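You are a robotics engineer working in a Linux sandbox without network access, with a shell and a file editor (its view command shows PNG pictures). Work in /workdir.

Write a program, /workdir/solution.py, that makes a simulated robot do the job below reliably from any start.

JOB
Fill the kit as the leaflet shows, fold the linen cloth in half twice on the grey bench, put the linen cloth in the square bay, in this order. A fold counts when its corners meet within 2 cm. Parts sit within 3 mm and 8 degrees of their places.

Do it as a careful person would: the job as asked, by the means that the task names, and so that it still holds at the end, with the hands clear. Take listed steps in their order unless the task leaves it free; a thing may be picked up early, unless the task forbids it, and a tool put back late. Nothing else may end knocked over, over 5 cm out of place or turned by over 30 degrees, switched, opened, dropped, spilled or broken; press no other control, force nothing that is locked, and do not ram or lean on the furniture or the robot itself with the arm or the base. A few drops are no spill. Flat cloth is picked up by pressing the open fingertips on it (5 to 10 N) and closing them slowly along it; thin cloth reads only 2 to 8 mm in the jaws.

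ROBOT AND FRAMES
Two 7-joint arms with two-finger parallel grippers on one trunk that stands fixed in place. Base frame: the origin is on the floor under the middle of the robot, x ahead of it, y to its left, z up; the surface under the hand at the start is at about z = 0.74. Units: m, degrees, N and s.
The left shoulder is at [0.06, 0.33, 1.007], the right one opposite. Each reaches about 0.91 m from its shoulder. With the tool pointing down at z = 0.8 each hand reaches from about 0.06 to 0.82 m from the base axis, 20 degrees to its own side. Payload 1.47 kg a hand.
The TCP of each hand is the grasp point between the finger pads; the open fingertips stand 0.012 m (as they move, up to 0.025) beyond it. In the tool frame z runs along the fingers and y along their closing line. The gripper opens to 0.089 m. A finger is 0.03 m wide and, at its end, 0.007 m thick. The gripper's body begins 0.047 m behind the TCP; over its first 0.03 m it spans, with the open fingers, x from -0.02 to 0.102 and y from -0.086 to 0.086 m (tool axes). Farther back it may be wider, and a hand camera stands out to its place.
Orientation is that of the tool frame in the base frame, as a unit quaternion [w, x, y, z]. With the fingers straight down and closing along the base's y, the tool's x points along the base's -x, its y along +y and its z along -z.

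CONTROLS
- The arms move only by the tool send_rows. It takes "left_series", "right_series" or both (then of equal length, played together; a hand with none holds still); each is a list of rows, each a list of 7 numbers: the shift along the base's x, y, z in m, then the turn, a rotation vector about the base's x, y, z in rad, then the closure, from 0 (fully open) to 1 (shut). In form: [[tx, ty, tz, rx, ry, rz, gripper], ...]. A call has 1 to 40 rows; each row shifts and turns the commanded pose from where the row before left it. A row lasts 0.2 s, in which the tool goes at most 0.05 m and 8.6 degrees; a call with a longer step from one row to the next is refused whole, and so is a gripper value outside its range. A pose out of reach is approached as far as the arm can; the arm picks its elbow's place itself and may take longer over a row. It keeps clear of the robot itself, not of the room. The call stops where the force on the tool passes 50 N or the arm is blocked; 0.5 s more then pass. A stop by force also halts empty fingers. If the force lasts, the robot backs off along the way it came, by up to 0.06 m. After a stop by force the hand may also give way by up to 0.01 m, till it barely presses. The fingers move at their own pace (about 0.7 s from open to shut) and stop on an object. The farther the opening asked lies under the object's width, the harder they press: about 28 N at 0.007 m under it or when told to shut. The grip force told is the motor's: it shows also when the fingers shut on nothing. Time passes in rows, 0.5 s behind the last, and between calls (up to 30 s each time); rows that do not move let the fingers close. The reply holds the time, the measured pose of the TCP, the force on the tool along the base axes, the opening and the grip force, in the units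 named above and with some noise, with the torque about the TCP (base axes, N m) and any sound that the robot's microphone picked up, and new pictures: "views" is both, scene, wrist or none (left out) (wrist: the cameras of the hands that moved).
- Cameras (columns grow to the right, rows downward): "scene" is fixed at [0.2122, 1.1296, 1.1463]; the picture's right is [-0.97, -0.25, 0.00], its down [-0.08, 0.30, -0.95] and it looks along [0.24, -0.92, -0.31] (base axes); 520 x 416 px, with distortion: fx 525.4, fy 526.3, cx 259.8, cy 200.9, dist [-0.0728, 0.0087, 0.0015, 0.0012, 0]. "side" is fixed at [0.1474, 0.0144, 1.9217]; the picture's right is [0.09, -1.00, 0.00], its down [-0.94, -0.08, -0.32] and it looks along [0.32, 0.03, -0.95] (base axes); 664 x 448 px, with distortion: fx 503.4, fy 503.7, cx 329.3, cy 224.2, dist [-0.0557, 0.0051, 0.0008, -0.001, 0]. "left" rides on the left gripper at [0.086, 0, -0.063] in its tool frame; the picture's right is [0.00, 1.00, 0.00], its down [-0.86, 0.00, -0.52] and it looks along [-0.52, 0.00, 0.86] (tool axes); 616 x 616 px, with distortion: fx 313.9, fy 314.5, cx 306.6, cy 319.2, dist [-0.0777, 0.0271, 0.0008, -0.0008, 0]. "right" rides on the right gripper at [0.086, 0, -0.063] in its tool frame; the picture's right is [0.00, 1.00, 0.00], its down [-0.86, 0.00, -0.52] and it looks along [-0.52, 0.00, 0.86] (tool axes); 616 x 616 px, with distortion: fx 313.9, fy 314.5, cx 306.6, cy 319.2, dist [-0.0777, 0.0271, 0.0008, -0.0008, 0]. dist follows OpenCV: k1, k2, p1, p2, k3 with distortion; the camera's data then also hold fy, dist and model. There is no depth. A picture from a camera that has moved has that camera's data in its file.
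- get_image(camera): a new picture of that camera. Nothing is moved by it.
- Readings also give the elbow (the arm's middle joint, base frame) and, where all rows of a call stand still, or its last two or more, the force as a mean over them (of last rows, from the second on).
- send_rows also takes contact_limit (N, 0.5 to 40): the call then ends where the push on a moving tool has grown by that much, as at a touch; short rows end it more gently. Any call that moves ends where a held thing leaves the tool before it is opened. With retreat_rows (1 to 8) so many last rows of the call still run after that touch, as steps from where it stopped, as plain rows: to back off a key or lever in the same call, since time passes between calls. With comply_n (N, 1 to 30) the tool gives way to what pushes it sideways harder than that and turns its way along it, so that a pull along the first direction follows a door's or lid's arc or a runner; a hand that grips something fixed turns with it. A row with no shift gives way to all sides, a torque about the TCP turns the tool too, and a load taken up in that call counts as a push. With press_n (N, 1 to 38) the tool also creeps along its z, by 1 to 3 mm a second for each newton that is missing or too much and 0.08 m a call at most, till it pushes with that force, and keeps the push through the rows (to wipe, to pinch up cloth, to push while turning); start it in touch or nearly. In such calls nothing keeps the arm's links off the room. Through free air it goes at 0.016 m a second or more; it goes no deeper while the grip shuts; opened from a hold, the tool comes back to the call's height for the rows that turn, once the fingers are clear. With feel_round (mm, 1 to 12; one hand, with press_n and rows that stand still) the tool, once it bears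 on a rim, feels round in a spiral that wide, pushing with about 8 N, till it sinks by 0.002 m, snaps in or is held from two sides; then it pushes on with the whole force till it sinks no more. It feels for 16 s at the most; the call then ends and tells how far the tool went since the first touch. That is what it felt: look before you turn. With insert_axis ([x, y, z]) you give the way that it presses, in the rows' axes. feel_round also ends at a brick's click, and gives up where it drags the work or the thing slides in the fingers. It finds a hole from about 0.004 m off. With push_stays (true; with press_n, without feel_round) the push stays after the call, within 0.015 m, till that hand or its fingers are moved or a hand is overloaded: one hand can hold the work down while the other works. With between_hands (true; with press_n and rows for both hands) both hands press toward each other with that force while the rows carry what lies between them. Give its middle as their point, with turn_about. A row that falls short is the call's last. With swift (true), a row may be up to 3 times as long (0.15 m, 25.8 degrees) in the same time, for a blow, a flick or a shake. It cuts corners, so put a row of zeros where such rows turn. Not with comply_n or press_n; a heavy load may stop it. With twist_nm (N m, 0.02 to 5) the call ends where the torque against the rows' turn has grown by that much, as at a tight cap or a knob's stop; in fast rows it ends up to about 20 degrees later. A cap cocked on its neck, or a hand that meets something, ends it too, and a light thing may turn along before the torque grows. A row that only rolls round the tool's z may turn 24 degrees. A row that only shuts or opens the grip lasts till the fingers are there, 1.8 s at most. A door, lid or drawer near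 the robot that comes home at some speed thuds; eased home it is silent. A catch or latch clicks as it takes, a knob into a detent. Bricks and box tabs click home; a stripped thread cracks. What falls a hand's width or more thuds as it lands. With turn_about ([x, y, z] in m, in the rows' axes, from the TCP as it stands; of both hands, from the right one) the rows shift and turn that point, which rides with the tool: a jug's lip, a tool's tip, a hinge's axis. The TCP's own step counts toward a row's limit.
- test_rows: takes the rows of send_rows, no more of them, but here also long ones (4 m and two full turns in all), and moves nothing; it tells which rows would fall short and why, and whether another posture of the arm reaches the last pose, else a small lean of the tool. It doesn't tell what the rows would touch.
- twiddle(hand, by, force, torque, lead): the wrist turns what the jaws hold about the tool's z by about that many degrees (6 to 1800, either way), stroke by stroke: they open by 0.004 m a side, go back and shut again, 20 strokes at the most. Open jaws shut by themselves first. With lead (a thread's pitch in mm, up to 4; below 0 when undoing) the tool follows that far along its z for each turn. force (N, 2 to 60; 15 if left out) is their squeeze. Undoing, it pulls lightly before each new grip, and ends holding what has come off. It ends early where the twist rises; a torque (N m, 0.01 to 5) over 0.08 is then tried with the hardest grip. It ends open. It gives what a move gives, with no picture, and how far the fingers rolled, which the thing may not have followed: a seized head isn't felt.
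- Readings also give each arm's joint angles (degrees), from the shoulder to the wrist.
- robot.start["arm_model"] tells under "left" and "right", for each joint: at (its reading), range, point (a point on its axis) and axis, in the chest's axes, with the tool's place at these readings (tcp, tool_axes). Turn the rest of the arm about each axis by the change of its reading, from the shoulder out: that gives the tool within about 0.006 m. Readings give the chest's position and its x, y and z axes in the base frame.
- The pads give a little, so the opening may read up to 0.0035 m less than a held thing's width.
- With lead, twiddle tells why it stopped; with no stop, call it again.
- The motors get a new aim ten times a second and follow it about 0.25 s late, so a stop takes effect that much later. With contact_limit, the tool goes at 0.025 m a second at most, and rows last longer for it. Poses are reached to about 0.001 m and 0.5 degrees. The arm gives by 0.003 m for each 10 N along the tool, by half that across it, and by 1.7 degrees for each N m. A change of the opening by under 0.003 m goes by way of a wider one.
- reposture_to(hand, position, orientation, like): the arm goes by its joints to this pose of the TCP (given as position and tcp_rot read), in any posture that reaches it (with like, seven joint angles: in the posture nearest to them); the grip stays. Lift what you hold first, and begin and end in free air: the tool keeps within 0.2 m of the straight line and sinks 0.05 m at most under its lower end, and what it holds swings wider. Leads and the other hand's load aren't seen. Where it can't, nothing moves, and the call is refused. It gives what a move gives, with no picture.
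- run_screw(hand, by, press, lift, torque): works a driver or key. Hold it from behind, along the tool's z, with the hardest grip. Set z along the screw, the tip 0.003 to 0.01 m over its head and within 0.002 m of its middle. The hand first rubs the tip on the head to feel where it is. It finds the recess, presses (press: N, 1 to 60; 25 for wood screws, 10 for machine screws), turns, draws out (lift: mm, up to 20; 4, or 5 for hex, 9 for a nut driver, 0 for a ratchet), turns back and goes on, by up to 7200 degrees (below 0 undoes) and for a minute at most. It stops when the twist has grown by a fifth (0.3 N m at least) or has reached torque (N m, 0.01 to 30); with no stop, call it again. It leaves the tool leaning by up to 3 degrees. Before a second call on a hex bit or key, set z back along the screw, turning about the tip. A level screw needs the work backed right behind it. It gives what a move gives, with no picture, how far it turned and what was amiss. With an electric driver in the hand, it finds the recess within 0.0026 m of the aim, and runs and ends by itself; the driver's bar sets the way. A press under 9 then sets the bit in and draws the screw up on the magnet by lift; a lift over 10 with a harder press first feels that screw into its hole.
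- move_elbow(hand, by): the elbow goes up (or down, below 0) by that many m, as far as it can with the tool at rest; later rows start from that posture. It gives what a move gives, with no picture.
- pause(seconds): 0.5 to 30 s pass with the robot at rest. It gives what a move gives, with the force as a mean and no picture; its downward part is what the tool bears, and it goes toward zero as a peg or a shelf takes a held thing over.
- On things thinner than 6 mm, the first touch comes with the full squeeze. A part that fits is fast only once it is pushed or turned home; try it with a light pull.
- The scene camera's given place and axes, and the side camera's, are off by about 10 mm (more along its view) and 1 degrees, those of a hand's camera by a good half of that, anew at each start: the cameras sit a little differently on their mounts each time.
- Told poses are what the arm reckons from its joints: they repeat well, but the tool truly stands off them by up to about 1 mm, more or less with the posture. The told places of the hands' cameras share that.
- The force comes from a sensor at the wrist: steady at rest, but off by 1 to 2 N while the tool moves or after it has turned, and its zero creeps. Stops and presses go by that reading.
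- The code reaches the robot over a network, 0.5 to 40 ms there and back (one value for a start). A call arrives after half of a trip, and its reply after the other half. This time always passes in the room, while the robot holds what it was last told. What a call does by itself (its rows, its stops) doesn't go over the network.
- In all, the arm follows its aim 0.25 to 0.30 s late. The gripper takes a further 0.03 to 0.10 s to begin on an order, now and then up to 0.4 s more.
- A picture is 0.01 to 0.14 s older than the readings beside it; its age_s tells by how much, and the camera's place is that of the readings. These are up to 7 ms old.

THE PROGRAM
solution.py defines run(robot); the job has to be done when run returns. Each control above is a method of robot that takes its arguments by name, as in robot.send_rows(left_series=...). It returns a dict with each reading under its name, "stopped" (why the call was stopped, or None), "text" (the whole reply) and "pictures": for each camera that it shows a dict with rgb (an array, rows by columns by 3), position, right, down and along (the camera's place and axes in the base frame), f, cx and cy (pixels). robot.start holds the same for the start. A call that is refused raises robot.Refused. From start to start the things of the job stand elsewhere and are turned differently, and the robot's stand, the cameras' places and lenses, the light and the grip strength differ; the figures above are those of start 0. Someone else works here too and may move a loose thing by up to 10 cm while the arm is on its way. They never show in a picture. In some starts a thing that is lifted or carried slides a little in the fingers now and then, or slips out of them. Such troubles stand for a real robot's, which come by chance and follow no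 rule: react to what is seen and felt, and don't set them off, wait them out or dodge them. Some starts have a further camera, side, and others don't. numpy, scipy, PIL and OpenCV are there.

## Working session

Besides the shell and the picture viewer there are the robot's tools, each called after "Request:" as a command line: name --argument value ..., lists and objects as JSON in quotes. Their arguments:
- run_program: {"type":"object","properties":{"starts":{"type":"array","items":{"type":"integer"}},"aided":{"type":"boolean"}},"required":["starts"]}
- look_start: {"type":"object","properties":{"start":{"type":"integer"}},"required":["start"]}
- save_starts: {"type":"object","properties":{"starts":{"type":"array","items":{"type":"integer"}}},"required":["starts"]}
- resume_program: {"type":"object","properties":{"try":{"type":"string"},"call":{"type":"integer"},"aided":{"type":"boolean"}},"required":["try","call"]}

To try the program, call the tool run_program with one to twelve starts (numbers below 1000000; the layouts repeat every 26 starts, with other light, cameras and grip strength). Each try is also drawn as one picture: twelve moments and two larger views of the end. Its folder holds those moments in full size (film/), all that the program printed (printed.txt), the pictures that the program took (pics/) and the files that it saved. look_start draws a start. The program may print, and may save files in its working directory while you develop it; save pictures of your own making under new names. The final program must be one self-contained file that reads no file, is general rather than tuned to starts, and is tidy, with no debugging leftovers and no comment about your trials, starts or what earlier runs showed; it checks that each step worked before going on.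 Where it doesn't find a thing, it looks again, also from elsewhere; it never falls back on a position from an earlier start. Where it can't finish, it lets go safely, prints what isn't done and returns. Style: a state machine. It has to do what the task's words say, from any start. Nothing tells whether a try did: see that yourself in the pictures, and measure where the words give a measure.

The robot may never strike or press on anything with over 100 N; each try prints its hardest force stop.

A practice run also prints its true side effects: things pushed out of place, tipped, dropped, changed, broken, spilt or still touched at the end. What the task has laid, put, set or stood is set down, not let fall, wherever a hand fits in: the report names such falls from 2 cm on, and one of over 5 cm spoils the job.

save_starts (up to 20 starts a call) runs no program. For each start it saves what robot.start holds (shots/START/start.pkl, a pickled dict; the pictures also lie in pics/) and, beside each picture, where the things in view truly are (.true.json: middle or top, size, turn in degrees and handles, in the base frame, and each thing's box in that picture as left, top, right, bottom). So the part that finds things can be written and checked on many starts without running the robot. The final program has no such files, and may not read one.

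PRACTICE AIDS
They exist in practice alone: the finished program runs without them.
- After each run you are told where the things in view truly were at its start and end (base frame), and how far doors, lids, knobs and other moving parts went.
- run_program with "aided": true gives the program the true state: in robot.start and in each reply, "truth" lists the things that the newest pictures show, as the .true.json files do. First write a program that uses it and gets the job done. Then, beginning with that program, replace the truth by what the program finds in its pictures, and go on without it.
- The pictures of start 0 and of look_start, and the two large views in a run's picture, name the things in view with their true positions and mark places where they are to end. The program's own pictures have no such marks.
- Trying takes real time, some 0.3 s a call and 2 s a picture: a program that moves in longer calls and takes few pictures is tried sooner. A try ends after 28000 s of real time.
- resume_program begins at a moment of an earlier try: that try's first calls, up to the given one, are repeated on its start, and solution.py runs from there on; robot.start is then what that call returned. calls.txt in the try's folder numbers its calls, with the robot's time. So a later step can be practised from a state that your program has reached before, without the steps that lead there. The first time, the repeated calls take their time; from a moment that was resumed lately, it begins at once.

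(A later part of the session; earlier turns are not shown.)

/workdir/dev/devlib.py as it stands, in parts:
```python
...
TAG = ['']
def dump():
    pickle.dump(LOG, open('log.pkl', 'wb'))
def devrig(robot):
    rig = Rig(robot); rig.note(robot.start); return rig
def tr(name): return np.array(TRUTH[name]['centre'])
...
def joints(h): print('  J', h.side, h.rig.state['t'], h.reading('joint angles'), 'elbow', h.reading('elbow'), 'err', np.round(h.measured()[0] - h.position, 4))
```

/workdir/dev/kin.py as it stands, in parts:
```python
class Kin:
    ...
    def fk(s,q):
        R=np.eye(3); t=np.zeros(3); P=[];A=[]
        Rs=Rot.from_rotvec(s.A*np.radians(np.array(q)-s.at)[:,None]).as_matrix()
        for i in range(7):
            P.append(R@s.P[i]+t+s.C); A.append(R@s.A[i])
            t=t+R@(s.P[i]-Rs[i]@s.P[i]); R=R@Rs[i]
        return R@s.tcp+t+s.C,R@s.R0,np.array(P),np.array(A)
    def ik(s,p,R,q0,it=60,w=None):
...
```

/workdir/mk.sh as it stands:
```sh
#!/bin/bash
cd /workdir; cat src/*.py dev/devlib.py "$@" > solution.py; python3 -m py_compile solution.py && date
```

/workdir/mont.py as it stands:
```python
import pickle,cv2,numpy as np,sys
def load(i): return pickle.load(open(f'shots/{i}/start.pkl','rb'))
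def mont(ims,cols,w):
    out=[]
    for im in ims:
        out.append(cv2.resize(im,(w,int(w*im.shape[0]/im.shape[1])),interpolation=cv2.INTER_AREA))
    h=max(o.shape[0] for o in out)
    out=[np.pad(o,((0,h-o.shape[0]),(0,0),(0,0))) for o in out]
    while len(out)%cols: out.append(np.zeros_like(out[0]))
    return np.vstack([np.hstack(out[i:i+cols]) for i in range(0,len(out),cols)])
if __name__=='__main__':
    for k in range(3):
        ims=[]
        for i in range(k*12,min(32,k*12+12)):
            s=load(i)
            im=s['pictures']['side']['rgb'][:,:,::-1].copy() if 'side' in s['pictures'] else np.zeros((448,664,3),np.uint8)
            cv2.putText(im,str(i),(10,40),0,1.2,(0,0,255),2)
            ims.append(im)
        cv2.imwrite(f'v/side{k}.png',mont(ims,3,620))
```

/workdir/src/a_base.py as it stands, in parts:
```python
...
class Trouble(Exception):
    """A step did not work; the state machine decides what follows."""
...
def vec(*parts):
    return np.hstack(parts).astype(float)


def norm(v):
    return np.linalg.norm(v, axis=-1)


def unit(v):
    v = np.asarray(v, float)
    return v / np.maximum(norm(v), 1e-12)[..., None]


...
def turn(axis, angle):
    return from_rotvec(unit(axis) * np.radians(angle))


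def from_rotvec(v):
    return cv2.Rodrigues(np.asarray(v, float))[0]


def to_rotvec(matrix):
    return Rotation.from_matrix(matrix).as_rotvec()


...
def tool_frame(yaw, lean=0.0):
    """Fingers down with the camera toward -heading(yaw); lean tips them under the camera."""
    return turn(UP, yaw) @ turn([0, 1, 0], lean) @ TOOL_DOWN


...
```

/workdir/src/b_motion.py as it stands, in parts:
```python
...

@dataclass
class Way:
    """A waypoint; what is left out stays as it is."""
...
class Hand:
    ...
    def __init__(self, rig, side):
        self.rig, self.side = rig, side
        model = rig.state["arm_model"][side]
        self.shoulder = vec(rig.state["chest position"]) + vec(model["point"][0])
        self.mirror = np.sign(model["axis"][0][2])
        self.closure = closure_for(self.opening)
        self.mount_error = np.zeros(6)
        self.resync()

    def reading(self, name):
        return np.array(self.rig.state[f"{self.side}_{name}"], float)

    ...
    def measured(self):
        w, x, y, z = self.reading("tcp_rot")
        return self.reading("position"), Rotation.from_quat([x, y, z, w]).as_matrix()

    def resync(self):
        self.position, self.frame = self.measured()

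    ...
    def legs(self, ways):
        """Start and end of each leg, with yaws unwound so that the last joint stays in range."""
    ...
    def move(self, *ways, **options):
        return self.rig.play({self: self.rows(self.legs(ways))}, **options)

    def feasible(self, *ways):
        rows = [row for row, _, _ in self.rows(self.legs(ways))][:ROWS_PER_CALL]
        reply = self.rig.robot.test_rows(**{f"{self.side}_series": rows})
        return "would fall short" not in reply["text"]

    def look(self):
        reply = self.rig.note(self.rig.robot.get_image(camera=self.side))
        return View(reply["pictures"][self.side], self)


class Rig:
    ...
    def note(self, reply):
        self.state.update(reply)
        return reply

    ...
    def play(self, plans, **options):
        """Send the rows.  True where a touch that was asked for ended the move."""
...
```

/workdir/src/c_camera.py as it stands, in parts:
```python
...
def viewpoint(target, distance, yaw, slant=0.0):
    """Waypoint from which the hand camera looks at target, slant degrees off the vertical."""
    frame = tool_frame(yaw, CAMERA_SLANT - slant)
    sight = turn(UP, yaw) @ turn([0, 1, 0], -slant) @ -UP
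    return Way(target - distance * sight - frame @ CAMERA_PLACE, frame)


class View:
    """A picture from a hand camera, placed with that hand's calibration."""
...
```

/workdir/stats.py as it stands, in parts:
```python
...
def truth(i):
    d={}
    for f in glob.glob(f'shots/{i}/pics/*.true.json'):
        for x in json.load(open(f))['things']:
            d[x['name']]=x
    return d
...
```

```bash
cd /workdir; python3 - <<'E'
from stats import *
for i in range(26):
    t=truth(i); k=t['class kit']; c=t['linen cloth']
    print(i,k['centre'][:2],np.round(np.array(c['centre'])-k['centre'],3)[:2],end=' | ')
    if i%2: print()
E
cat > dev/n1.py <<'E'
def run(robot):
    rig=devrig(robot); L,R=rig.left,rig.right
    K=np.array([0.362,0.077,0.772]); out=[]
    def go(h,*ways,n=3):
        rows=h.rows(h.legs(ways))
        for i in range(0,len(rows),n):
            try: rig.play({h:rows[i:i+n]})
            finally: out.append((h.side,[r[1:] for r in rows[i:i+n]],h.reading('joint angles'),h.reading('elbow'),h.measured(),rig.state['t']))
        joints(h)
    out.append((R.side,[],R.reading('joint angles'),R.reading('elbow'),R.measured(),0))
    try:
        for w in (viewpoint(K+[0,0.06,0.1],0.30,-60,20),viewpoint(K+[0,0.06,0.1],0.24,-200,5)):
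            go(R,w)
        go(R,Way(R.position*[1,1,0]+[0,0,1.0]),viewpoint(K+[0.03,-0.38,-0.03],0.36,-180,0))
        for i in range(4):
            go(R,Way(rows=6),n=6)
        for by in (0.03,-0.03,-0.03):
            r=rig.note(robot.move_elbow(hand='right',by=by)); joints(R)
        go(R,Way(rows=10),n=10)
        go(R,Way(R.position+[0.1,0,0]),Way(R.position),n=10)
    except Trouble as e: print('TROUBLE',e); joints(R)
    pickle.dump((robot.start['arm_model'],robot.start['chest position'],out),open('log.pkl','wb'))
E
./mk.sh dev/n1.py
```

```text
0 [0.512, 0.077] [ 0.059 -0.401] | 1 [0.462, 0.127] [ 0.008 -0.373] | 
2 [0.362, 0.077] [ 0.069 -0.369] | 3 [0.412, -0.023] [ 0.013 -0.359] | 
4 [0.512, 0.077] [ 0.119 -0.359] | 5 [0.462, 0.177] [ 0.013 -0.399] | 
6 [0.512, 0.027] [ 0.046 -0.281] | 7 [0.512, 0.127] [ 0.051 -0.388] | 
8 [0.462, 0.027] [-0.002 -0.342] | 9 [0.562, 0.027] [ 0.016 -0.418] | 
10 [0.462, 0.077] [ 0.026 -0.431] | 11 [0.512, 0.077] [ 0.013 -0.383] | 
12 [0.462, 0.127] [ 0.051 -0.401] | 13 [0.512, 0.177] [-0.021 -0.391] | 
14 [0.462, 0.077] [ 0.027 -0.309] | 15 [0.412, 0.077] [ 0.078 -0.405] | 
16 [0.512, -0.023] [ 0.07  -0.355] | 17 [0.562, 0.127] [-0.016 -0.359] | 
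18 [0.462, 0.027] [ 0.095 -0.384] | 19 [0.462, 0.127] [-0.003 -0.331] | 
20 [0.562, 0.077] [-0.023 -0.336] | 21 [0.462, 0.077] [ 0.058 -0.318] | 
22 [0.512, -0.073] [ 0.021 -0.333] | 23 [0.362, 0.077] [ 0.033 -0.363] | 
24 [0.512, 0.027] [ 0.062 -0.359] | 25 [0.512, 0.077] [ 0.057 -0.377] | 
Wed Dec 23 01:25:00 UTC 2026
```

Request:
run_program --starts '[22]' --aided true

```text
start 22: the program ran to its end; ended at 7 s after 6 calls; force stops 1, the hardest at 57 N; side effects: none; picture: runs/014_start22/film.png
truly, at the start (base frame, m): green gel jar middle [0.453, 0.238, 0.766], turned -126.0 degrees; blue gel jar middle [0.39, 0.237, 0.766], turned -49.0 degrees; pink gel jar middle [0.541, 0.388, 0.754], turned -39.0 degrees; purple gel jar middle [0.476, 0.293, 0.766], turned -90.0 degrees; beige gel jar middle [0.464, 0.349, 0.754], turned -52.0 degrees; ring mould middle [0.596, 0.295, 0.763], turned 129.0 degrees; mixing beaker middle [0.396, 0.378, 0.76], turned 101.0 degrees; gloss bottle middle [0.715, 0.283, 0.791], turned -176.0 degrees; yellow tint bottle middle [0.417, 0.153, 0.787], turned -138.0 degrees; red tint bottle middle [0.66, 0.291, 0.787], turned -157.0 degrees; small resin bottle middle [0.352, 0.327, 0.787], turned -110.0 degrees; linen cloth middle [0.533, -0.406, 0.756], its own corners [[0.617, -0.468, 0.741], [0.558, -0.398, 0.741], [0.45, -0.349, 0.741], [0.418, -0.462, 0.741]], 30% lying open; grey bench top [0.735, 0.055, 0.74], turned -90.0 degrees; square bay top [0.512, -0.156, 0.757], turned -90.0 degrees; class kit middle [0.512, -0.073, 0.762], turned -90.0 degrees; kit board middle [0.63, 0.025, 0.75], turned -90.0 degrees
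truly, at the end (base frame, m): green gel jar middle [0.453, 0.238, 0.766], turned -126.0 degrees; blue gel jar middle [0.39, 0.237, 0.766], turned -49.0 degrees; pink gel jar middle [0.541, 0.388, 0.754], turned -39.0 degrees; purple gel jar middle [0.476, 0.293, 0.766], turned -90.0 degrees; beige gel jar middle [0.464, 0.349, 0.754], turned -52.0 degrees; ring mould middle [0.596, 0.295, 0.763], turned 129.0 degrees; mixing beaker middle [0.396, 0.378, 0.76], turned 101.0 degrees; gloss bottle middle [0.715, 0.283, 0.791], turned -176.0 degrees; yellow tint bottle middle [0.417, 0.153, 0.787], turned -138.0 degrees; red tint bottle middle [0.66, 0.291, 0.787], turned -157.0 degrees; small resin bottle middle [0.352, 0.327, 0.787], turned -110.0 degrees; linen cloth middle [0.533, -0.406, 0.756], its own corners [[0.617, -0.468, 0.741], [0.558, -0.398, 0.741], [0.45, -0.349, 0.741], [0.418, -0.462, 0.741]], 30% lying open; grey bench top [0.735, 0.055, 0.74], turned -90.0 degrees; square bay top [0.512, -0.156, 0.757], turned -90.0 degrees; class kit middle [0.512, -0.073, 0.762], turned -90.0 degrees
  J right 3.5 [ 90.1  13.  -42.2  89.4  22.   74.5 -71. ] elbow [ 0.095  -0.2259  1.2839] err [ 0.0121 -0.0146 -0.0002]
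  ! 6.6 ['stops so far: 1, the hardest at 57 N', 'stopped in row 2 (right hand): the force on the tool passed its limit at 57 N (the readings are from after the stop) (hand on the other arm); the commanded pose is now the measured one']
TROUBLE stopped in row 2 (right hand): the force on the tool passed its limit at 57 N (the readings are from after the stop) (hand on the other arm); the commanded pose is now the measured one
  J right 6.6 [105.2   6.4 -47.7  98.2   9.1  64.2 -30.6] elbow [ 0.0801 -0.2542  1.294 ] err [0. 0. 0.]
```

```bash
cd /workdir; sed -i 's/    try:\n        for w/XX/' dev/n1.py; python3 - <<'E'
s=open('dev/n1.py').read()
s=s.replace("    try:\n        for w in","    try:\n        L.move(Way(vec(0.3,0.6,1.08)))\n        for w in")
open('dev/n1.py','w').write(s)
E
./mk.sh dev/n1.py
```

```text
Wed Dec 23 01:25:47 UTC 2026
```

Request:
run_program --starts '[22]' --aided true

```text
start 22: the program ran to its end; ended at 35 s after 26 calls; force stops 0; side effects: none; picture: runs/015_start22/film.png
truly, at the start (base frame, m): green gel jar middle [0.453, 0.238, 0.766], turned -126.0 degrees; blue gel jar middle [0.39, 0.237, 0.766], turned -49.0 degrees; pink gel jar middle [0.541, 0.388, 0.754], turned -39.0 degrees; purple gel jar middle [0.476, 0.293, 0.766], turned -90.0 degrees; beige gel jar middle [0.464, 0.349, 0.754], turned -52.0 degrees; ring mould middle [0.596, 0.295, 0.763], turned 129.0 degrees; mixing beaker middle [0.396, 0.378, 0.76], turned 101.0 degrees; gloss bottle middle [0.715, 0.283, 0.791], turned -176.0 degrees; yellow tint bottle middle [0.417, 0.153, 0.787], turned -138.0 degrees; red tint bottle middle [0.66, 0.291, 0.787], turned -157.0 degrees; small resin bottle middle [0.352, 0.327,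 0.787], turned -110.0 degrees; linen cloth middle [0.533, -0.406, 0.756], its own corners [[0.617, -0.468, 0.741], [0.558, -0.398, 0.741], [0.45, -0.349, 0.741], [0.418, -0.462, 0.741]], 30% lying open; grey bench top [0.735, 0.055, 0.74], turned -90.0 degrees; square bay top [0.512, -0.156, 0.757], turned -90.0 degrees; class kit middle [0.512, -0.073, 0.762], turned -90.0 degrees; kit board middle [0.63, 0.025, 0.75], turned -90.0 degrees
truly, at the end (base frame, m): green gel jar middle [0.453, 0.238, 0.766], turned -126.0 degrees; blue gel jar middle [0.39, 0.237, 0.766], turned -49.0 degrees; pink gel jar middle [0.541, 0.388, 0.754], turned -39.0 degrees; purple gel jar middle [0.476, 0.293, 0.766], turned -90.0 degrees; beige gel jar middle [0.464, 0.349, 0.754], turned -52.0 degrees; ring mould middle [0.596, 0.295, 0.763], turned 129.0 degrees; mixing beaker middle [0.396, 0.378, 0.76], turned 101.0 degrees; gloss bottle middle [0.715, 0.283, 0.791], turned -176.0 degrees; yellow tint bottle middle [0.417, 0.153, 0.787], turned -138.0 degrees; red tint bottle middle [0.66, 0.291, 0.787], turned -157.0 degrees; small resin bottle middle [0.352, 0.327, 0.787], turned -110.0 degrees; linen cloth middle [0.533, -0.406, 0.756], its own corners [[0.617, -0.468, 0.741], [0.558, -0.398, 0.741], [0.45, -0.349, 0.741], [0.418, -0.462, 0.741]], 30% lying open; grey bench top [0.735, 0.055, 0.74], turned -90.0 degrees; square bay top [0.512, -0.156, 0.757], turned -90.0 degrees; folded green t-shirt middle [0.499, 0.707, 0.771], turned -89.0 degrees; class kit middle [0.512, -0.073, 0.762], turned -90.0 degrees
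  J right 6.8 [ 88.5  18.  -40.6  82.1  22.1  80.8 -73.1] elbow [ 0.097  -0.2022  1.2728] err [ 0.0008  0.     -0.0003]
  J right 15.7 [127.3  29.8 -71.6  96.5   2.8  68.1  78.6] elbow [ 0.0031 -0.1729  1.2531] err [ 0.0016  0.0015 -0.0002]
  J right 21.2 [ 148.9   77.8 -149.   166.1   44.1   61.6  -27.6] elbow [-0.163  -0.164   1.1131] err [ 0.0007  0.0008 -0.0012]
  J right 22.9 [ 149.    77.9 -148.8  166.1   44.1   61.5  -27.4] elbow [-0.1641 -0.1641  1.1119] err [ 0.0007  0.0012 -0.0012]
  J right 24.6 [ 149.    77.9 -148.8  166.1   44.1   61.5  -27.4] elbow [-0.1641 -0.1641  1.1119] err [ 0.0007  0.0012 -0.0012]
  J right 26.4 [ 149.    77.9 -148.8  166.1   44.1   61.5  -27.4] elbow [-0.1641 -0.1641  1.1119] err [ 0.0007  0.0012 -0.0012]
  J right 28.1 [ 149.    77.9 -148.8  166.1   44.1   61.5  -27.4] elbow [-0.1641 -0.1641  1.1119] err [ 0.0007  0.0012 -0.0012]
  J right 29.1 [ 159.6   72.6 -155.5  167.2   33.    54.6  -18.7] elbow [-0.1809 -0.2169  1.14  ] err [ 0.0009  0.0008 -0.001 ]
  J right 30.1 [ 149.    77.5 -149.   165.9   43.8   61.4  -27.3] elbow [-0.1629 -0.1649  1.1139] err [ 0.0011  0.0012 -0.0006]
  J right 31.1 [ 141.    82.2 -145.4  164.9   50.7   68.   -33.1] elbow [-0.142  -0.1281  1.09  ] err [ 0.0011  0.0011 -0.0007]
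  J right 33.6 [ 141.    82.1 -145.4  164.9   50.7   68.   -33. ] elbow [-0.142  -0.1281  1.09  ] err [ 0.001   0.0011 -0.0007]
  J right 35.4 [ 140.9   82.5 -145.3  165.1   51.3   68.   -33.3] elbow [-0.142  -0.1269  1.0881] err [ 0.0013  0.0009 -0.0011]
```

```bash
cd /workdir; cat > /tmp/fitn.py <<'E'
import pickle,numpy as np
from scipy.spatial.transform import Rotation as Rot
exec(open('dev/kin.py').read())
np.set_printoptions(precision=1,suppress=True,linewidth=200)
m,c,out=pickle.load(open('runs/015_start22/log.pkl','rb'))
k=Kin({'arm_model':m,'chest position':c},'right')
prev=out[0]
for o in out[1:]:
    q=prev[2].copy(); p0,R0=prev[4]
    # offset model
    pm,Rm,_,_=k.fk(q); 
    pts=o[1]
    last=(pm,Rm)
    for (p,R) in pts:
        for s in (0.25,0.5,0.75,1):
            pp=last[0]+(p-last[0])*s; RR=Rot.from_rotvec(Rot.from_matrix(R@last[1].T).as_rotvec()*s).as_matrix()@last[1]
            q,e=k.ik(pp,RR,q)
        last=(p,R)
    print(o[2],'pred-real',q-o[2],'fk err',np.round((k.fk(o[2])[0]-o[4][0])*1000,1))
    prev=o
E
python3 /tmp/fitn.py
```

```text
[  84.6   -7.4  -43.5  106.1   -1.8   78.5 -118.1] pred-real [ 1.6 -0.4 -1.5  0.1 -0.1  0.1 -0.1] fk err [0.7 0.1 0.3]
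[ 85.4   3.9 -39.1  96.7   9.6  78.4 -95.3] pred-real [ 1.7  0.  -1.8  0.1  0.2 -0.1 -0.3] fk err [-0.2 -0.   0. ]
[ 88.5  18.  -40.6  82.1  22.1  80.8 -73.1] pred-real [-2.3 -0.7  3.3  0.2 -1.1 -0.4  0.6] fk err [ 0.4 -0.3  0.6]
[ 92.7  17.5 -42.5  84.4  17.5  78.3 -51.9] pred-real [ 1.   0.  -1.2  0.2  0.3  0.  -0.1] fk err [-0.   0.1 -0.5]
[ 99.4  17.5 -47.7  87.2  13.9  75.6 -30.7] pred-real [-1.4 -0.3  1.9 -0.4 -0.8  0.4  0.3] fk err [ 0.2 -0.1 -0.1]
[103.7  17.9 -50.2  88.8   9.8  74.   -9.5] pred-real [ 1.1  0.1 -1.1  0.2  0.1  0.2  0. ] fk err [-0.3  0.2  0.4]
[108.3  18.6 -53.1  90.7   5.7  72.4  12.6] pred-real [ 1.1  0.  -1.2  0.3  0.2  0.  -0.4] fk err [ 0.1 -0.1  0.1]
[115.2  20.6 -59.4  93.    3.8  70.6  32.6] pred-real [-1.2 -0.8  2.  -0.1 -1.4  0.3  1.1] fk err [-0.  -0.   0.1]
[119.7  23.5 -63.3  94.1   1.8  69.8  53.3] pred-real [ 1.2 -0.1 -1.2  0.5  0.1 -0.1  0. ] fk err [ 0.3 -0.  -0.2]
[126.   28.2 -70.1  96.1   2.5  68.4  72.4] pred-real [-0.4 -1.3  1.3  0.2 -1.5  0.1  1. ] fk err [-0.2  0.3 -0.1]
[127.3  29.8 -71.6  96.5   2.8  68.1  78.6] pred-real [ 0.6 -0.2 -0.4  0.3 -0.1  0.1  0.2] fk err [ 0.3 -0.4 -0.3]
[155.5  17.9 -96.2 117.4  -9.4  58.1  81.1] pred-real [ 0.9  0.  -0.8  0.   0.   0.5  0.1] fk err [ 0.5 -0.5 -0.4]
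[ 173.7   42.4 -125.   139.8   14.3   51.1   49.6] pred-real [ 1.3 -1.2 -0.8 -0.2 -2.2  0.3  1.8] fk err [ 0.4 -0.3 -0.1]
[ 169.4   64.5 -134.1  155.2   33.3   54.3   16.6] pred-real [ 5.6 -4.4 -4.1  0.5 -7.7 -2.5  5.8] fk err [ 0.2  0.  -0.1]
[ 152.6   78.8 -143.8  164.1   45.1   62.7  -18.6] pred-real [ 16.7  -8.5 -10.3   2.  -18.5 -10.2  14.8] fk err [ 0.4 -0.5  0.3]
[ 148.9   77.8 -149.   166.1   44.1   61.6  -27.6] pred-real [ 1.3 -0.7 -1.1 -0.1 -1.8 -0.7  1.2] fk err [ 0.1 -0.4 -0.3]
[ 149.    77.9 -148.8  166.1   44.1   61.5  -27.4] pred-real [-0.3 -0.1 -0.5 -0.3 -0.4  0.5 -0.1] fk err [ 0.3 -0.3 -0.2]
[ 149.    77.9 -148.8  166.1   44.1   61.5  -27.4] pred-real [-0.2 -0.1 -0.5 -0.3 -0.4  0.5 -0.1] fk err [ 0.3 -0.3 -0.2]
[ 149.    77.9 -148.8  166.1   44.1   61.5  -27.4] pred-real [-0.2 -0.1 -0.5 -0.3 -0.4  0.5 -0.1] fk err [ 0.3 -0.3 -0.2]
[ 149.    77.9 -148.8  166.1   44.1   61.5  -27.4] pred-real [-0.2 -0.1 -0.5 -0.3 -0.4  0.5 -0.1] fk err [ 0.3 -0.3 -0.2]
[ 141.    82.1 -145.4  164.9   50.7   68.   -33. ] pred-real [ 7.8 -4.3 -3.9  0.9 -7.  -6.   5.5] fk err [ 0.3 -0.4 -0.5]
[ 140.9   82.5 -145.3  165.1   51.3   68.   -33.3] pred-real [ 0.2 -0.3 -0.6 -0.2 -1.1  0.2  0.3] fk err [0.5 0.2 0.2]
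```

```bash
cd /workdir; python3 - <<'E'
s=open('src/b_motion.py').read()
chain='''class Chain:
    """An arm's joints, from the model that the robot tells at the start."""

    def __init__(self, model, chest):
        self.rest = vec(model["at"])
        self.points = np.array(model["point"]) + vec(chest)
        self.axes = unit(model["axis"])
        self.limits = np.array(model["range"]).T
        self.tcp, self.frame = vec(model["tcp"]) + vec(chest), np.array(model["tool_axes"]).T

    def pose(self, angles):
        """Place and frame of the tool, and point and axis of each joint."""
        frame, shift, points, axes = np.eye(3), np.zeros(3), [], []
        for point, axis, angle in zip(self.points, self.axes, angles - self.rest):
            points.append(frame @ point + shift)
            axes.append(frame @ axis)
            frame = frame @ turn(axis, angle)
            shift = points[-1] - frame @ point
        return frame @ self.tcp + shift, frame @ self.frame, np.array(points), np.array(axes)

    def solve(self, position, frame, angles, free=np.ones(7)):
        """Joint angles for a pose, found from the given ones; None if there are none."""
        for _ in range(60):
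            at, turned, points, axes = self.pose(angles)
            error = vec(position - at, 0.3 * to_rotvec(frame @ turned.T))
            if norm(error) < 1e-3:
                return angles
            jacobian = np.vstack([np.cross(axes, at - points).T, 0.3 * axes.T]) * free
            step = jacobian.T @ np.linalg.solve(jacobian @ jacobian.T + 1e-4 * np.eye(6), error)
            angles = np.clip(angles + np.degrees(step) * min(1.0, 0.3 / (abs(step).max() + 1e-9)), *self.limits)
        return None

    def elbow(self, angles):
        return self.pose(angles)[2][2]


@dataclass
class Way:'''
s=s.replace('@dataclass\nclass Way:',chain)
s=s.replace('''        self.shoulder = vec(rig.state["chest position"]) + vec(model["point"][0])
        self.mirror = np.sign(model["axis"][0][2])
''','''        self.chain = Chain(model, rig.state["chest position"])
        self.shoulder = self.chain.points[0]
        self.mirror = np.sign(self.chain.axes[0, 2])
''')
s=s.replace('''    def feasible(self, *ways):''','''    def easy_posture(self, position, frame):
        """Joint angles for a pose, with the elbow high and not outside the shoulder."""
        def awkwardness(angles):
            elbow = self.chain.elbow(angles) - self.shoulder
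            return 4.0 * max(0.0, -self.mirror * elbow[1]) + abs(angles[2]) / 1000.0

        azimuth, roll = self.azimuth(position, frame), self.roll(position, frame)
        postures = []
        for twist in (0.0, -20.0, 20.0, -40.0, 40.0):
            guess = vec(self.mirror * azimuth - twist, 0, twist, 90, 0, 80, -self.mirror * roll)
            postures.append(self.chain.solve(position, frame, guess, free=vec(1, 1, 0, 1, 1, 1, 1)))
        return min((angles for angles in postures if angles is not None), key=awkwardness, default=None)

    def travel(self, way):
        """A long move through free air that ends in an easy posture."""
        angles = self.easy_posture(way.position, way.frame)
        if angles is None:
            raise Trouble("a pose was out of reach")
        x, y, z, w = Rotation.from_matrix(way.frame).as_quat()
        try:
            reply = self.rig.note(self.rig.robot.reposture_to(
                hand=self.side, position=way.position.tolist(), orientation=[w, x, y, z], like=angles.tolist()))
        except self.rig.robot.Refused as refusal:
            raise Trouble(f"move refused: {refusal}") from None
        self.resync()
        if reply["stopped"]:
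            raise Trouble(reply["stopped"])

    def feasible(self, *ways):''')
open('src/b_motion.py','w').write(s)
E
cat > dev/s1.py <<'E'
def run(robot):
    rig=devrig(robot); L,R=rig.left,rig.right
    K=tr('class kit'); K[2]=0.772
    def tv(h,w):
        print('  like',h.easy_posture(w.position,w.frame),w.position); h.travel(w); print('   off',h.position-w.position); joints(h)
    try:
        TAG[0]='start'
        View(robot.start['pictures']['right'],R); View(robot.start['pictures']['left'],L)
        tv(L,Way(vec(0.3,0.6,1.05),tool_frame(-90)))
        TAG[0]='rkit'
        for w in (viewpoint(K+[0,0.06,0],0.30,-60,20),viewpoint(K+[0,0.06,0],0.24,-200,5)):
            R.move(w); R.look(); joints(R)
        TAG[0]='cloth'
        C=tr('linen cloth'); C[2]=0.74
        R.move(Way(R.position*[1,1,0]+[0,0,1.0]))
        tv(R,viewpoint(K+[0.03,-0.38,-0.03],0.36,-180,15)); R.look()
        R.move(viewpoint(C,0.20,-180,0)); R.look(); joints(R)
        R.move(Way(R.position*[1,1,0]+[0,0,1.0]))
        TAG[0]='lkit'
        tv(L,viewpoint(K+[0,0.08,0],0.34,-100,25))
        for w in (viewpoint(K+[0,0.08,0],0.27,-100,25),viewpoint(K+[0,0.08,0],0.22,-190,0),viewpoint(K+[0,0.08,0],0.24,-280,20)):
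            L.move(w); L.look(); joints(L)
        TAG[0]='parts'
        P=K+[0.02,0.33,-0.02]
        for w in (viewpoint(P,0.34,-270,25),viewpoint(P,0.34,-180,15),viewpoint(P+[0.08,0,0],0.25,-180,0),viewpoint(P+[-0.06,0,0],0.27,-180,25),viewpoint(P,0.34,-90,25)):
            L.move(w); L.look(); joints(L)
        if abs(K[1]+0.073)<0.01:
            TAG[0]='grip'
            tv(L,Way(vec(0.45,0.25,1.0),tool_frame(-90)))
            tv(R,viewpoint(vec(0.45,0.25,1.05),0.25,90,90))
            for c in (0,0.3,0.5,0.7,1.0):
                L.move(Way(closure=c,rows=5)); R.look()
            L.move(Way(frame=tool_frame(-180),closure=0.5)); R.look()
    except Trouble as e: print('TROUBLE',e); joints(L); joints(R)
    dump()
E
./mk.sh dev/s1.py
```

```text
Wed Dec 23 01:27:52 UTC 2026
```

Request:
run_program --starts '[2,5,22]' --aided true

```text
start 2: the program ran to its end; ended at 39 s after 28 calls; force stops 0; side effects: none; picture: runs/016_start2/film.png
truly, at the start (base frame, m): green gel jar middle [0.2, 0.454, 0.76], turned 131.0 degrees; blue gel jar middle [0.199, 0.259, 0.76], turned 169.0 degrees; pink gel jar middle [0.48, 0.487, 0.76], turned -24.0 degrees; purple gel jar middle [0.326, 0.443, 0.766], turned -90.0 degrees; beige gel jar middle [0.392, 0.505, 0.754], turned -85.0 degrees; ring mould middle [0.366, 0.33, 0.763], turned -70.0 degrees; mixing beaker middle [0.383, 0.424, 0.772], turned 170.0 degrees; gloss bottle middle [0.295, 0.376, 0.791], turned 142.0 degrees; yellow tint bottle middle [0.297, 0.496, 0.775], turned 105.0 degrees; red tint bottle middle [0.521, 0.418, 0.787], turned 25.0 degrees; small resin bottle middle [0.468, 0.34, 0.799], turned 2.0 degrees; linen cloth middle [0.431, -0.292, 0.754], its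 own corners [[0.472, -0.403, 0.741], [0.442, -0.321, 0.741], [0.407, -0.197, 0.741], [0.318, -0.243, 0.741]], 27% lying open; grey bench top [0.585, 0.205, 0.74], turned -90.0 degrees; square bay top [0.362, -0.006, 0.757], turned -90.0 degrees; class kit leaflet middle [0.644, 0.175, 0.885], turned -90.0 degrees; class kit middle [0.362, 0.077, 0.762], turned -90.0 degrees
truly, at the end (base frame, m): green gel jar middle [0.2, 0.454, 0.76], turned 131.0 degrees; blue gel jar middle [0.199, 0.259, 0.76], turned 169.0 degrees; pink gel jar middle [0.48, 0.487, 0.76], turned -24.0 degrees; purple gel jar middle [0.326, 0.443, 0.766], turned -90.0 degrees; beige gel jar middle [0.392, 0.505, 0.754], turned -85.0 degrees; ring mould middle [0.366, 0.33, 0.763], turned -70.0 degrees; mixing beaker middle [0.383, 0.424, 0.772], turned 170.0 degrees; gloss bottle middle [0.295, 0.376, 0.791], turned 142.0 degrees; yellow tint bottle middle [0.297, 0.496, 0.775], turned 105.0 degrees; red tint bottle middle [0.521, 0.418, 0.787], turned 25.0 degrees; small resin bottle middle [0.468, 0.34, 0.799], turned 2.0 degrees; linen cloth middle [0.431, -0.292, 0.754], its own corners [[0.472, -0.403, 0.741], [0.442, -0.321, 0.741], [0.407, -0.197, 0.741], [0.318, -0.243, 0.741]], 27% lying open; square bay top [0.362, -0.006, 0.757], turned -90.0 degrees; green t-shirt middle [0.609, 0.641, 0.775], its own corners (two of the hem, then the upper outer ends) [[0.529, 0.646, 0.742], [0.606, 0.665, 0.742], [0.626, 0.542, 0.741], [0.549, 0.713, 0.743]], the middle of its top edge [0.702, 0.589, 0.742], 18% lying open; kit board middle [0.48, 0.175, 0.75], turned -90.0 degrees; class kit leaflet middle [0.644, 0.175, 0.885], turned -90.0 degrees
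  like [-48.3643 -22.9682   0.     125.8124   0.0054  77.1628  41.6375] [0.3  0.6  1.05]
   off [-0.0005  0.0002  0.0002]
  J left 3.0 [-47.9 -23.   -0.5 125.8  -0.1  77.2  41.7] elbow [0.0151 0.2811 1.297 ] err [0. 0. 0.]
  J right 5.3 [ 41.8  16.   16.4  97.9   6.2  61.9 -65.3] elbow [ 0.1459 -0.233   1.2751] err [ 0.0003  0.0001 -0.001 ]
  J right 10.4 [ 70.6  18.2  -1.5 104.9 -29.8  60.3 104.9] elbow [ 0.1079 -0.197   1.2691] err [ 0.0015  0.0008 -0.0007]
  like [-18.34   -37.8085  20.     146.6771  15.223   54.0325  -7.8985] [ 0.4199 -0.303   1.0055]
   off [ 0.0001 -0.0004  0.0001]
  J right 14.4 [-17.7 -37.8  19.4 146.8  14.7  53.6  -7.6] elbow [-0.0679 -0.2711  1.269 ] err [0. 0. 0.]
  J right 16.0 [  1.3 -23.3  19.6 178.2  30.1  -5.8  -9.7] elbow [-0.011  -0.3139  1.296 ] err [-0.0003  0.0003  0.0003]
  like [ -0.9296 -29.5289  20.     136.0169   3.9279  72.744   95.3986] [0.3732 0.2208 1.0085]
   off [-0.0004 -0.0006 -0.0003]
  J left 19.3 [ -1.4 -29.8  20.5 136.2   4.2  72.6  95.4] elbow [-0.0422  0.3091  1.2861] err [0. 0. 0.]
  J left 20.2 [ -0.2 -25.4  25.5 142.8   5.5  62.2 100. ] elbow [-0.0231  0.3068  1.292 ] err [-0.0002  0.0003 -0.0004]
  J left 23.9 [ 25.4 -48.6  17.9 178.7  -6.   21.5  35.6] elbow [-0.115   0.3961  1.2381] err [0.001  0.001  0.0005]
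  J left 27.7 [ 57.8 -26.1 -31.1 148.4  -3.7  50.5 -69. ] elbow [0.036 0.419 1.29 ] err [0.0008 0.0009 0.001 ]
  J left 29.4 [ 39.7 -39.2 -38.1 140.4 -17.5  71.9 -76.7] elbow [-0.037   0.4528  1.2601] err [-0.0001  0.0021  0.0007]
  J left 32.9 [ 10.7 -39.5 -22.2 148.9 -14.8  53.2  -1.5] elbow [-0.083   0.377   1.2639] err [-0.0005  0.0016 -0.0006]
  J left 34.1 [  7.  -32.8 -29.  168.8 -21.   12.   -2.6] elbow [-0.0561  0.37    1.2781] err [-0.      0.0015 -0.0003]
  J left 35.4 [  9.3 -38.3 -24.1 156.6 -17.   54.2  -1.5] elbow [-0.0791  0.374   1.2672] err [-0.0004  0.0016 -0.0009]
  J left 38.5 [-12.1 -25.6  -7.4 138.4  -9.9  65.7  74.9] elbow [-0.0191  0.32    1.2941] err [-0.0009  0.0014 -0.0007]

start 5: the program ran to its end; ended at 41 s after 28 calls; force stops 0; side effects: none; picture: runs/016_start5/film.png
truly, at the start (base frame, m): green gel jar middle [0.34, 0.569, 0.766], turned -100.0 degrees; blue gel jar middle [0.301, 0.469, 0.761], turned -118.0 degrees; pink gel jar middle [0.331, 0.402, 0.766], turned 57.0 degrees; purple gel jar middle [0.556, 0.465, 0.766], turned -104.0 degrees; beige gel jar middle [0.448, 0.637, 0.754], turned 119.0 degrees; ring mould middle [0.378, 0.632, 0.751], turned -176.0 degrees; mixing beaker middle [0.408, 0.515, 0.772], turned 124.0 degrees; gloss bottle middle [0.415, 0.438, 0.791], turned 23.0 degrees; yellow tint bottle middle [0.629, 0.548, 0.787], turned 125.0 degrees; red tint bottle middle [0.5, 0.454, 0.787], turned 28.0 degrees; small resin bottle middle [0.587, 0.398, 0.799], turned 164.0 degrees; linen cloth middle [0.475, -0.222, 0.756], its own corners [[0.547, -0.303, 0.741], [0.5, -0.211, 0.74], [0.399, -0.146, 0.741], [0.361, -0.242, 0.741]], 27% lying open; grey bench top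 [0.685, 0.305, 0.74], turned -90.0 degrees; square bay top [0.462, 0.094, 0.757], turned -90.0 degrees; class kit middle [0.462, 0.177, 0.762], turned -90.0 degrees; kit board middle [0.58, 0.275, 0.75], turned -90.0 degrees
truly, at the end (base frame, m): green gel jar middle [0.34, 0.569, 0.766], turned -100.0 degrees; blue gel jar middle [0.301, 0.469, 0.761], turned -118.0 degrees; pink gel jar middle [0.331, 0.402, 0.766], turned 57.0 degrees; purple gel jar middle [0.556, 0.465, 0.766], turned -104.0 degrees; beige gel jar middle [0.448, 0.637, 0.754], turned 119.0 degrees; ring mould middle [0.378, 0.632, 0.751], turned -176.0 degrees; mixing beaker middle [0.408, 0.515, 0.772], turned 124.0 degrees; gloss bottle middle [0.415, 0.438, 0.791], turned 23.0 degrees; yellow tint bottle middle [0.629, 0.548, 0.787], turned 125.0 degrees; red tint bottle middle [0.5, 0.454, 0.787], turned 28.0 degrees; small resin bottle middle [0.587, 0.398, 0.799], turned 164.0 degrees; linen cloth middle [0.475, -0.222, 0.756], its own corners [[0.547, -0.303, 0.741], [0.5, -0.211, 0.74], [0.399, -0.146, 0.741], [0.361, -0.242, 0.741]], 27% lying open; square bay top [0.462, 0.094, 0.757], turned -90.0 degrees; green t-shirt middle [0.709, 0.741, 0.775], its own corners (two of the hem, then the upper outer ends) [[0.629, 0.746, 0.742], [0.706, 0.764, 0.742], [0.727, 0.641, 0.741], [0.649, 0.813, 0.743]], the middle of its top edge [0.802, 0.688, 0.742], 18% lying open; kit board middle [0.58, 0.275, 0.75], turned -90.0 degrees; class kit leaflet middle [0.744, 0.275, 0.885], turned -90.0 degrees
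  like [-48.3912 -22.9017   0.     125.7463   0.0026  77.1459  41.6108] [0.3  0.6  1.05]
   off [ 0.0006 -0.0001  0.0001]
  J left 3.0 [-45.7 -22.8  -2.3 125.6  -0.7  77.3  42.5] elbow [0.0129 0.2852 1.2971] err [0. 0. 0.]
  J right 5.5 [ 51.7  54.6   5.7  35.5   5.2  85.3 -65.5] elbow [ 0.2231 -0.116   1.1342] err [-0.0006 -0.0002 -0.0003]
  J right 10.6 [ 83.   50.4 -32.6  61.9  -1.3  68.7  82.1] elbow [ 0.1191 -0.0809  1.16  ] err [ 0.0006  0.0019 -0.0002]
  like [ -3.9397 -11.5871  20.     127.053   -0.5239  48.4578  16.4254] [ 0.5199 -0.203   1.0055]
   off [-0.0004 -0.0002 -0.0001]
  J right 14.4 [ -3.4 -11.5  19.5 127.1  -1.   48.3  16.7] elbow [ 0.0508 -0.3122  1.3041] err [0. 0. 0.]
  J right 16.1 [-29.4 -16.1  47.1 167.3 -17.5  -6.   37.6] elbow [ 0.0379 -0.2731  1.2979] err [-0.0001 -0.0002  0.0001]
  like [  4.368  -12.6946   0.     123.783   -6.4195  68.4313  86.7053] [0.4732 0.3208 1.0085]
   off [-0.0004  0.0016 -0.0002]
  J left 20.1 [  3.6 -12.9   0.5 124.   -6.2  68.2  86.3] elbow [0.0461 0.3301 1.3042] err [0. 0. 0.]
  J left 21.1 [  5.  -10.    3.2 131.5  -6.3  58.6  91.4] elbow [0.0601 0.3271 1.3052] err [-0.     -0.0004  0.0008]
  J left 25.7 [ 15.5 -28.7  -9.8 170.2 -19.7   7.9  14.3] elbow [-0.03    0.3642  1.2889] err [ 0.0013 -0.001  -0.    ]
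  J left 29.5 [ 64.2 -14.5 -55.6 134.5  -1.   53.5 -90. ] elbow [0.08   0.3889 1.298 ] err [ 0.0007 -0.0008  0.0008]
  J left 31.4 [ 54.  -15.4 -66.2 119.2  -8.5  68.4 -98.3] elbow [0.0649 0.4051 1.2949] err [ 0.001  -0.0005  0.0006]
  J left 34.8 [ 28.4 -15.1 -49.  127.2  -7.9  48.  -16.7] elbow [0.041  0.385  1.2988] err [ 0.     -0.0014 -0.0004]
  J left 36.0 [ 49.  -11.4 -71.9 144.7  10.1  10.6 -34.7] elbow [0.07   0.3939 1.2969] err [ 0.0001 -0.0009  0.0001]
  J left 37.6 [ 27.6 -12.1 -50.9 134.   -9.8  48.4 -16.9] elbow [0.053  0.3799 1.3   ] err [-0.0001 -0.0009 -0.0007]
  J left 40.8 [ 17.5   0.3 -45.2 113.8  -5.6  63.4  64.9] elbow [0.1081 0.3541 1.3001] err [-0.0004 -0.0001  0.0005]

start 22: the program ran to its end; ended at 59 s after 42 calls; force stops 0; side effects: none; picture: runs/016_start22/film.png
truly, at the start (base frame, m): green gel jar middle [0.453, 0.238, 0.766], turned -126.0 degrees; blue gel jar middle [0.39, 0.237, 0.766], turned -49.0 degrees; pink gel jar middle [0.541, 0.388, 0.754], turned -39.0 degrees; purple gel jar middle [0.476, 0.293, 0.766], turned -90.0 degrees; beige gel jar middle [0.464, 0.349, 0.754], turned -52.0 degrees; ring mould middle [0.596, 0.295, 0.763], turned 129.0 degrees; mixing beaker middle [0.396, 0.378, 0.76], turned 101.0 degrees; gloss bottle middle [0.715, 0.283, 0.791], turned -176.0 degrees; yellow tint bottle middle [0.417, 0.153, 0.787], turned -138.0 degrees; red tint bottle middle [0.66, 0.291, 0.787], turned -157.0 degrees; small resin bottle middle [0.352, 0.327, 0.787], turned -110.0 degrees; linen cloth middle [0.533, -0.406, 0.756], its own corners [[0.617, -0.468, 0.741], [0.558, -0.398, 0.741], [0.45, -0.349, 0.741], [0.418, -0.462, 0.741]], 30% lying open; grey bench top [0.735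, 0.055, 0.74], turned -90.0 degrees; square bay top [0.512, -0.156, 0.757], turned -90.0 degrees; class kit middle [0.512, -0.073, 0.762], turned -90.0 degrees; kit board middle [0.63, 0.025, 0.75], turned -90.0 degrees
truly, at the end (base frame, m): green gel jar middle [0.453, 0.238, 0.766], turned -126.0 degrees; blue gel jar middle [0.39, 0.237, 0.766], turned -49.0 degrees; pink gel jar middle [0.541, 0.388, 0.754], turned -39.0 degrees; purple gel jar middle [0.476, 0.293, 0.766], turned -90.0 degrees; beige gel jar middle [0.464, 0.349, 0.754], turned -52.0 degrees; ring mould middle [0.596, 0.295, 0.763], turned 129.0 degrees; mixing beaker middle [0.396, 0.378, 0.76], turned 101.0 degrees; gloss bottle middle [0.715, 0.283, 0.791], turned -176.0 degrees; yellow tint bottle middle [0.417, 0.153, 0.787], turned -138.0 degrees; red tint bottle middle [0.66, 0.291, 0.787], turned -157.0 degrees; small resin bottle middle [0.352, 0.327, 0.787], turned -110.0 degrees; linen cloth middle [0.533, -0.406, 0.756], its own corners [[0.617, -0.468, 0.741], [0.558, -0.398, 0.741], [0.45, -0.349, 0.741], [0.418, -0.462, 0.741]], 30% lying open; square bay top [0.512, -0.156, 0.757], turned -90.0 degrees; class kit middle [0.512, -0.073, 0.762], turned -90.0 degrees; kit board middle [0.63, 0.025, 0.75], turned -90.0 degrees; class kit leaflet middle [0.794, 0.025, 0.885], turned -90.0 degrees
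  like [-48.3961 -22.979    0.     125.8022   0.0042  77.1767  41.6032] [0.3  0.6  1.05]
   off [0.0001 0.     0.0003]
  J left 4.8 [-45.6 -23.1  -2.2 125.8  -1.   77.1  42.5] elbow [0.0119 0.2839 1.2972] err [0. 0. 0.]
  J right 7.1 [  77.    23.   -51.9   95.5   30.1   72.9 -102.2] elbow [ 0.133  -0.199   1.2639] err [ 0.0006 -0.0009 -0.0004]
  J right 12.1 [119.3  52.6 -86.8 118.2  41.5  48.6  36.2] elbow [-0.009  -0.0999  1.1819] err [ 0.0003  0.0007 -0.0007]
  like [-14.9542  -1.857    0.     117.5986   5.4065  48.902  -17.9674] [ 0.5699 -0.453   1.0055]
   off [-0.0001 -0.0007  0.0005]
  J right 16.7 [  4.   -1.9 -18.8 117.5   4.6  49.  -17.5] elbow [ 0.101  -0.3439  1.302 ] err [0. 0. 0.]
  J right 18.8 [ 32.   -0.1 -32.1 149.   81.9   0.2 -82. ] elbow [ 0.1118 -0.3301  1.3   ] err [ 0.0006  0.0009 -0.001 ]
  like [ 31.62    12.1798   0.      94.7951  -5.7627  75.2992 113.1955] [0.5232 0.0708 1.0085]
   off [-0.0002 -0.0005  0.0002]
  J left 22.9 [ 31.2  12.2   0.6  94.7  -6.   75.3 113.3] elbow [0.1562 0.2711 1.282 ] err [0. 0. 0.]
  J left 23.9 [ 32.8  16.6   1.6  98.9  -6.3  67.4 117. ] elbow [0.1719 0.2561 1.273 ] err [-0.0001  0.0006  0.0004]
  J left 27.7 [ 33.    3.1   5.5 135.2 -47.1  20.1  70.5] elbow [0.1139 0.2891 1.297 ] err [0.0005 0.0005 0.0003]
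  J left 31.6 [ 15.2  17.1  19.5 106.    5.4  53.4 -69.3] elbow [0.1842 0.2779 1.2719] err [ 0.0003  0.0016 -0.0001]
  J left 33.4 [  3.    2.1  10.8 111.5   5.9  64.9 -78.5] elbow [0.1218 0.3169 1.298 ] err [-0.0003  0.0014 -0.0003]
  J left 36.8 [ -1.   -6.3   9.9 124.1  -2.2  46.5  10.5] elbow [0.0791 0.3209 1.3039] err [-0.0005  0.0018 -0.0004]
  J left 38.0 [ -4.3   0.2  10.6 140.9 -24.2   9.2  29.7] elbow [0.1131 0.3239 1.3002] err [-0.0006  0.0014  0.0002]
  J left 39.5 [ -1.4  -4.3  11.  130.6  -0.6  48.    9.9] elbow [0.089  0.321  1.3031] err [-0.0004  0.0006 -0.0003]
  J left 42.7 [ -6.2   0.1   9.5 113.4  -6.2  67.2  96.2] elbow [0.113  0.3269 1.3   ] err [-0.0003  0.0019 -0.0006]
  like [-10.5636 -16.0295  20.     126.9526   5.8287  68.26    96.5496] [0.45 0.25 1.  ]
   off [-0.0002 -0.0007 -0.0002]
  J left 44.0 [-10.  -15.9  19.6 127.    5.7  68.   96.8] elbow [0.0309 0.3069 1.3019] err [0. 0. 0.]
  like [ 35.2095  -2.1235   0.     117.2101  69.8949  48.2365  82.6822] [0.45   0.0983 1.0913]
   off [-0.0004  0.0003 -0.0002]
  J right 46.8 [ 31.3  -2.    3.7 117.1  70.   48.7  82.5] elbow [ 0.0941 -0.305   1.302 ] err [0. 0. 0.]
```

```bash
cd /workdir; cat sheet.py; ls runs/016_start22/pics | head -50; python3 - <<'E'
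import pickle,cv2,numpy as np
L=pickle.load(open('runs/016_start22/log.pkl','rb'))
ims=[cv2.imdecode(l['pic']['png'],1)[:,:,::-1] for l in L if l['tag']=='grip']
cv2.imwrite('v/a.png',np.vstack([np.hstack(ims[:3]),np.hstack(ims[3:6])]))
L=pickle.load(open('runs/016_start2/log.pkl','rb'))
ims=[cv2.imdecode(l['pic']['png'],1)[:,:,::-1] for l in L if l['tag'] in('lkit','parts')]
cv2.imwrite('v/b.png',np.vstack([np.hstack([ims[0],ims[1],ims[3]]),np.hstack([ims[4],ims[6],ims[7]])]))
E
```

```text
import sys,glob,cv2,numpy as np,os
from mont import mont
# usage: sheet.py rundir out cols width [patterns...]
d,out,cols,w=sys.argv[1],sys.argv[2],int(sys.argv[3]),int(sys.argv[4])
fs=[]
for p in sys.argv[5:] or ['pics/*.png']:
    fs+=sorted(glob.glob(os.path.join(d,p)))
fs=[f for f in fs if not os.path.basename(f).startswith('000_')]
ims=[]
for f in fs:
    im=cv2.imread(f); cv2.putText(im,os.path.basename(f)[:-4],(5,25),0,0.9,(0,0,255),2); ims.append(im)
cv2.imwrite(out,mont(ims,cols,w)); print(len(ims))
000_left.json
000_left.png
000_right.json
000_right.png
000_scene.json
000_scene.png
000_side.json
000_side.png
004_right.json
004_right.png
007_right.json
007_right.png
010_right.json
010_right.png
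013_right.json
013_right.png
018_left.json
018_left.png
020_left.json
020_left.png
023_left.json
023_left.png
025_left.json
025_left.png
028_left.json
028_left.png
030_left.json
030_left.png
032_left.json
032_left.png
035_left.json
035_left.png
040_right.json
040_right.png
042_right.json
042_right.png
044_right.json
044_right.png
046_right.json
046_right.png
049_right.json
049_right.png
051_right.json
051_right.png
```

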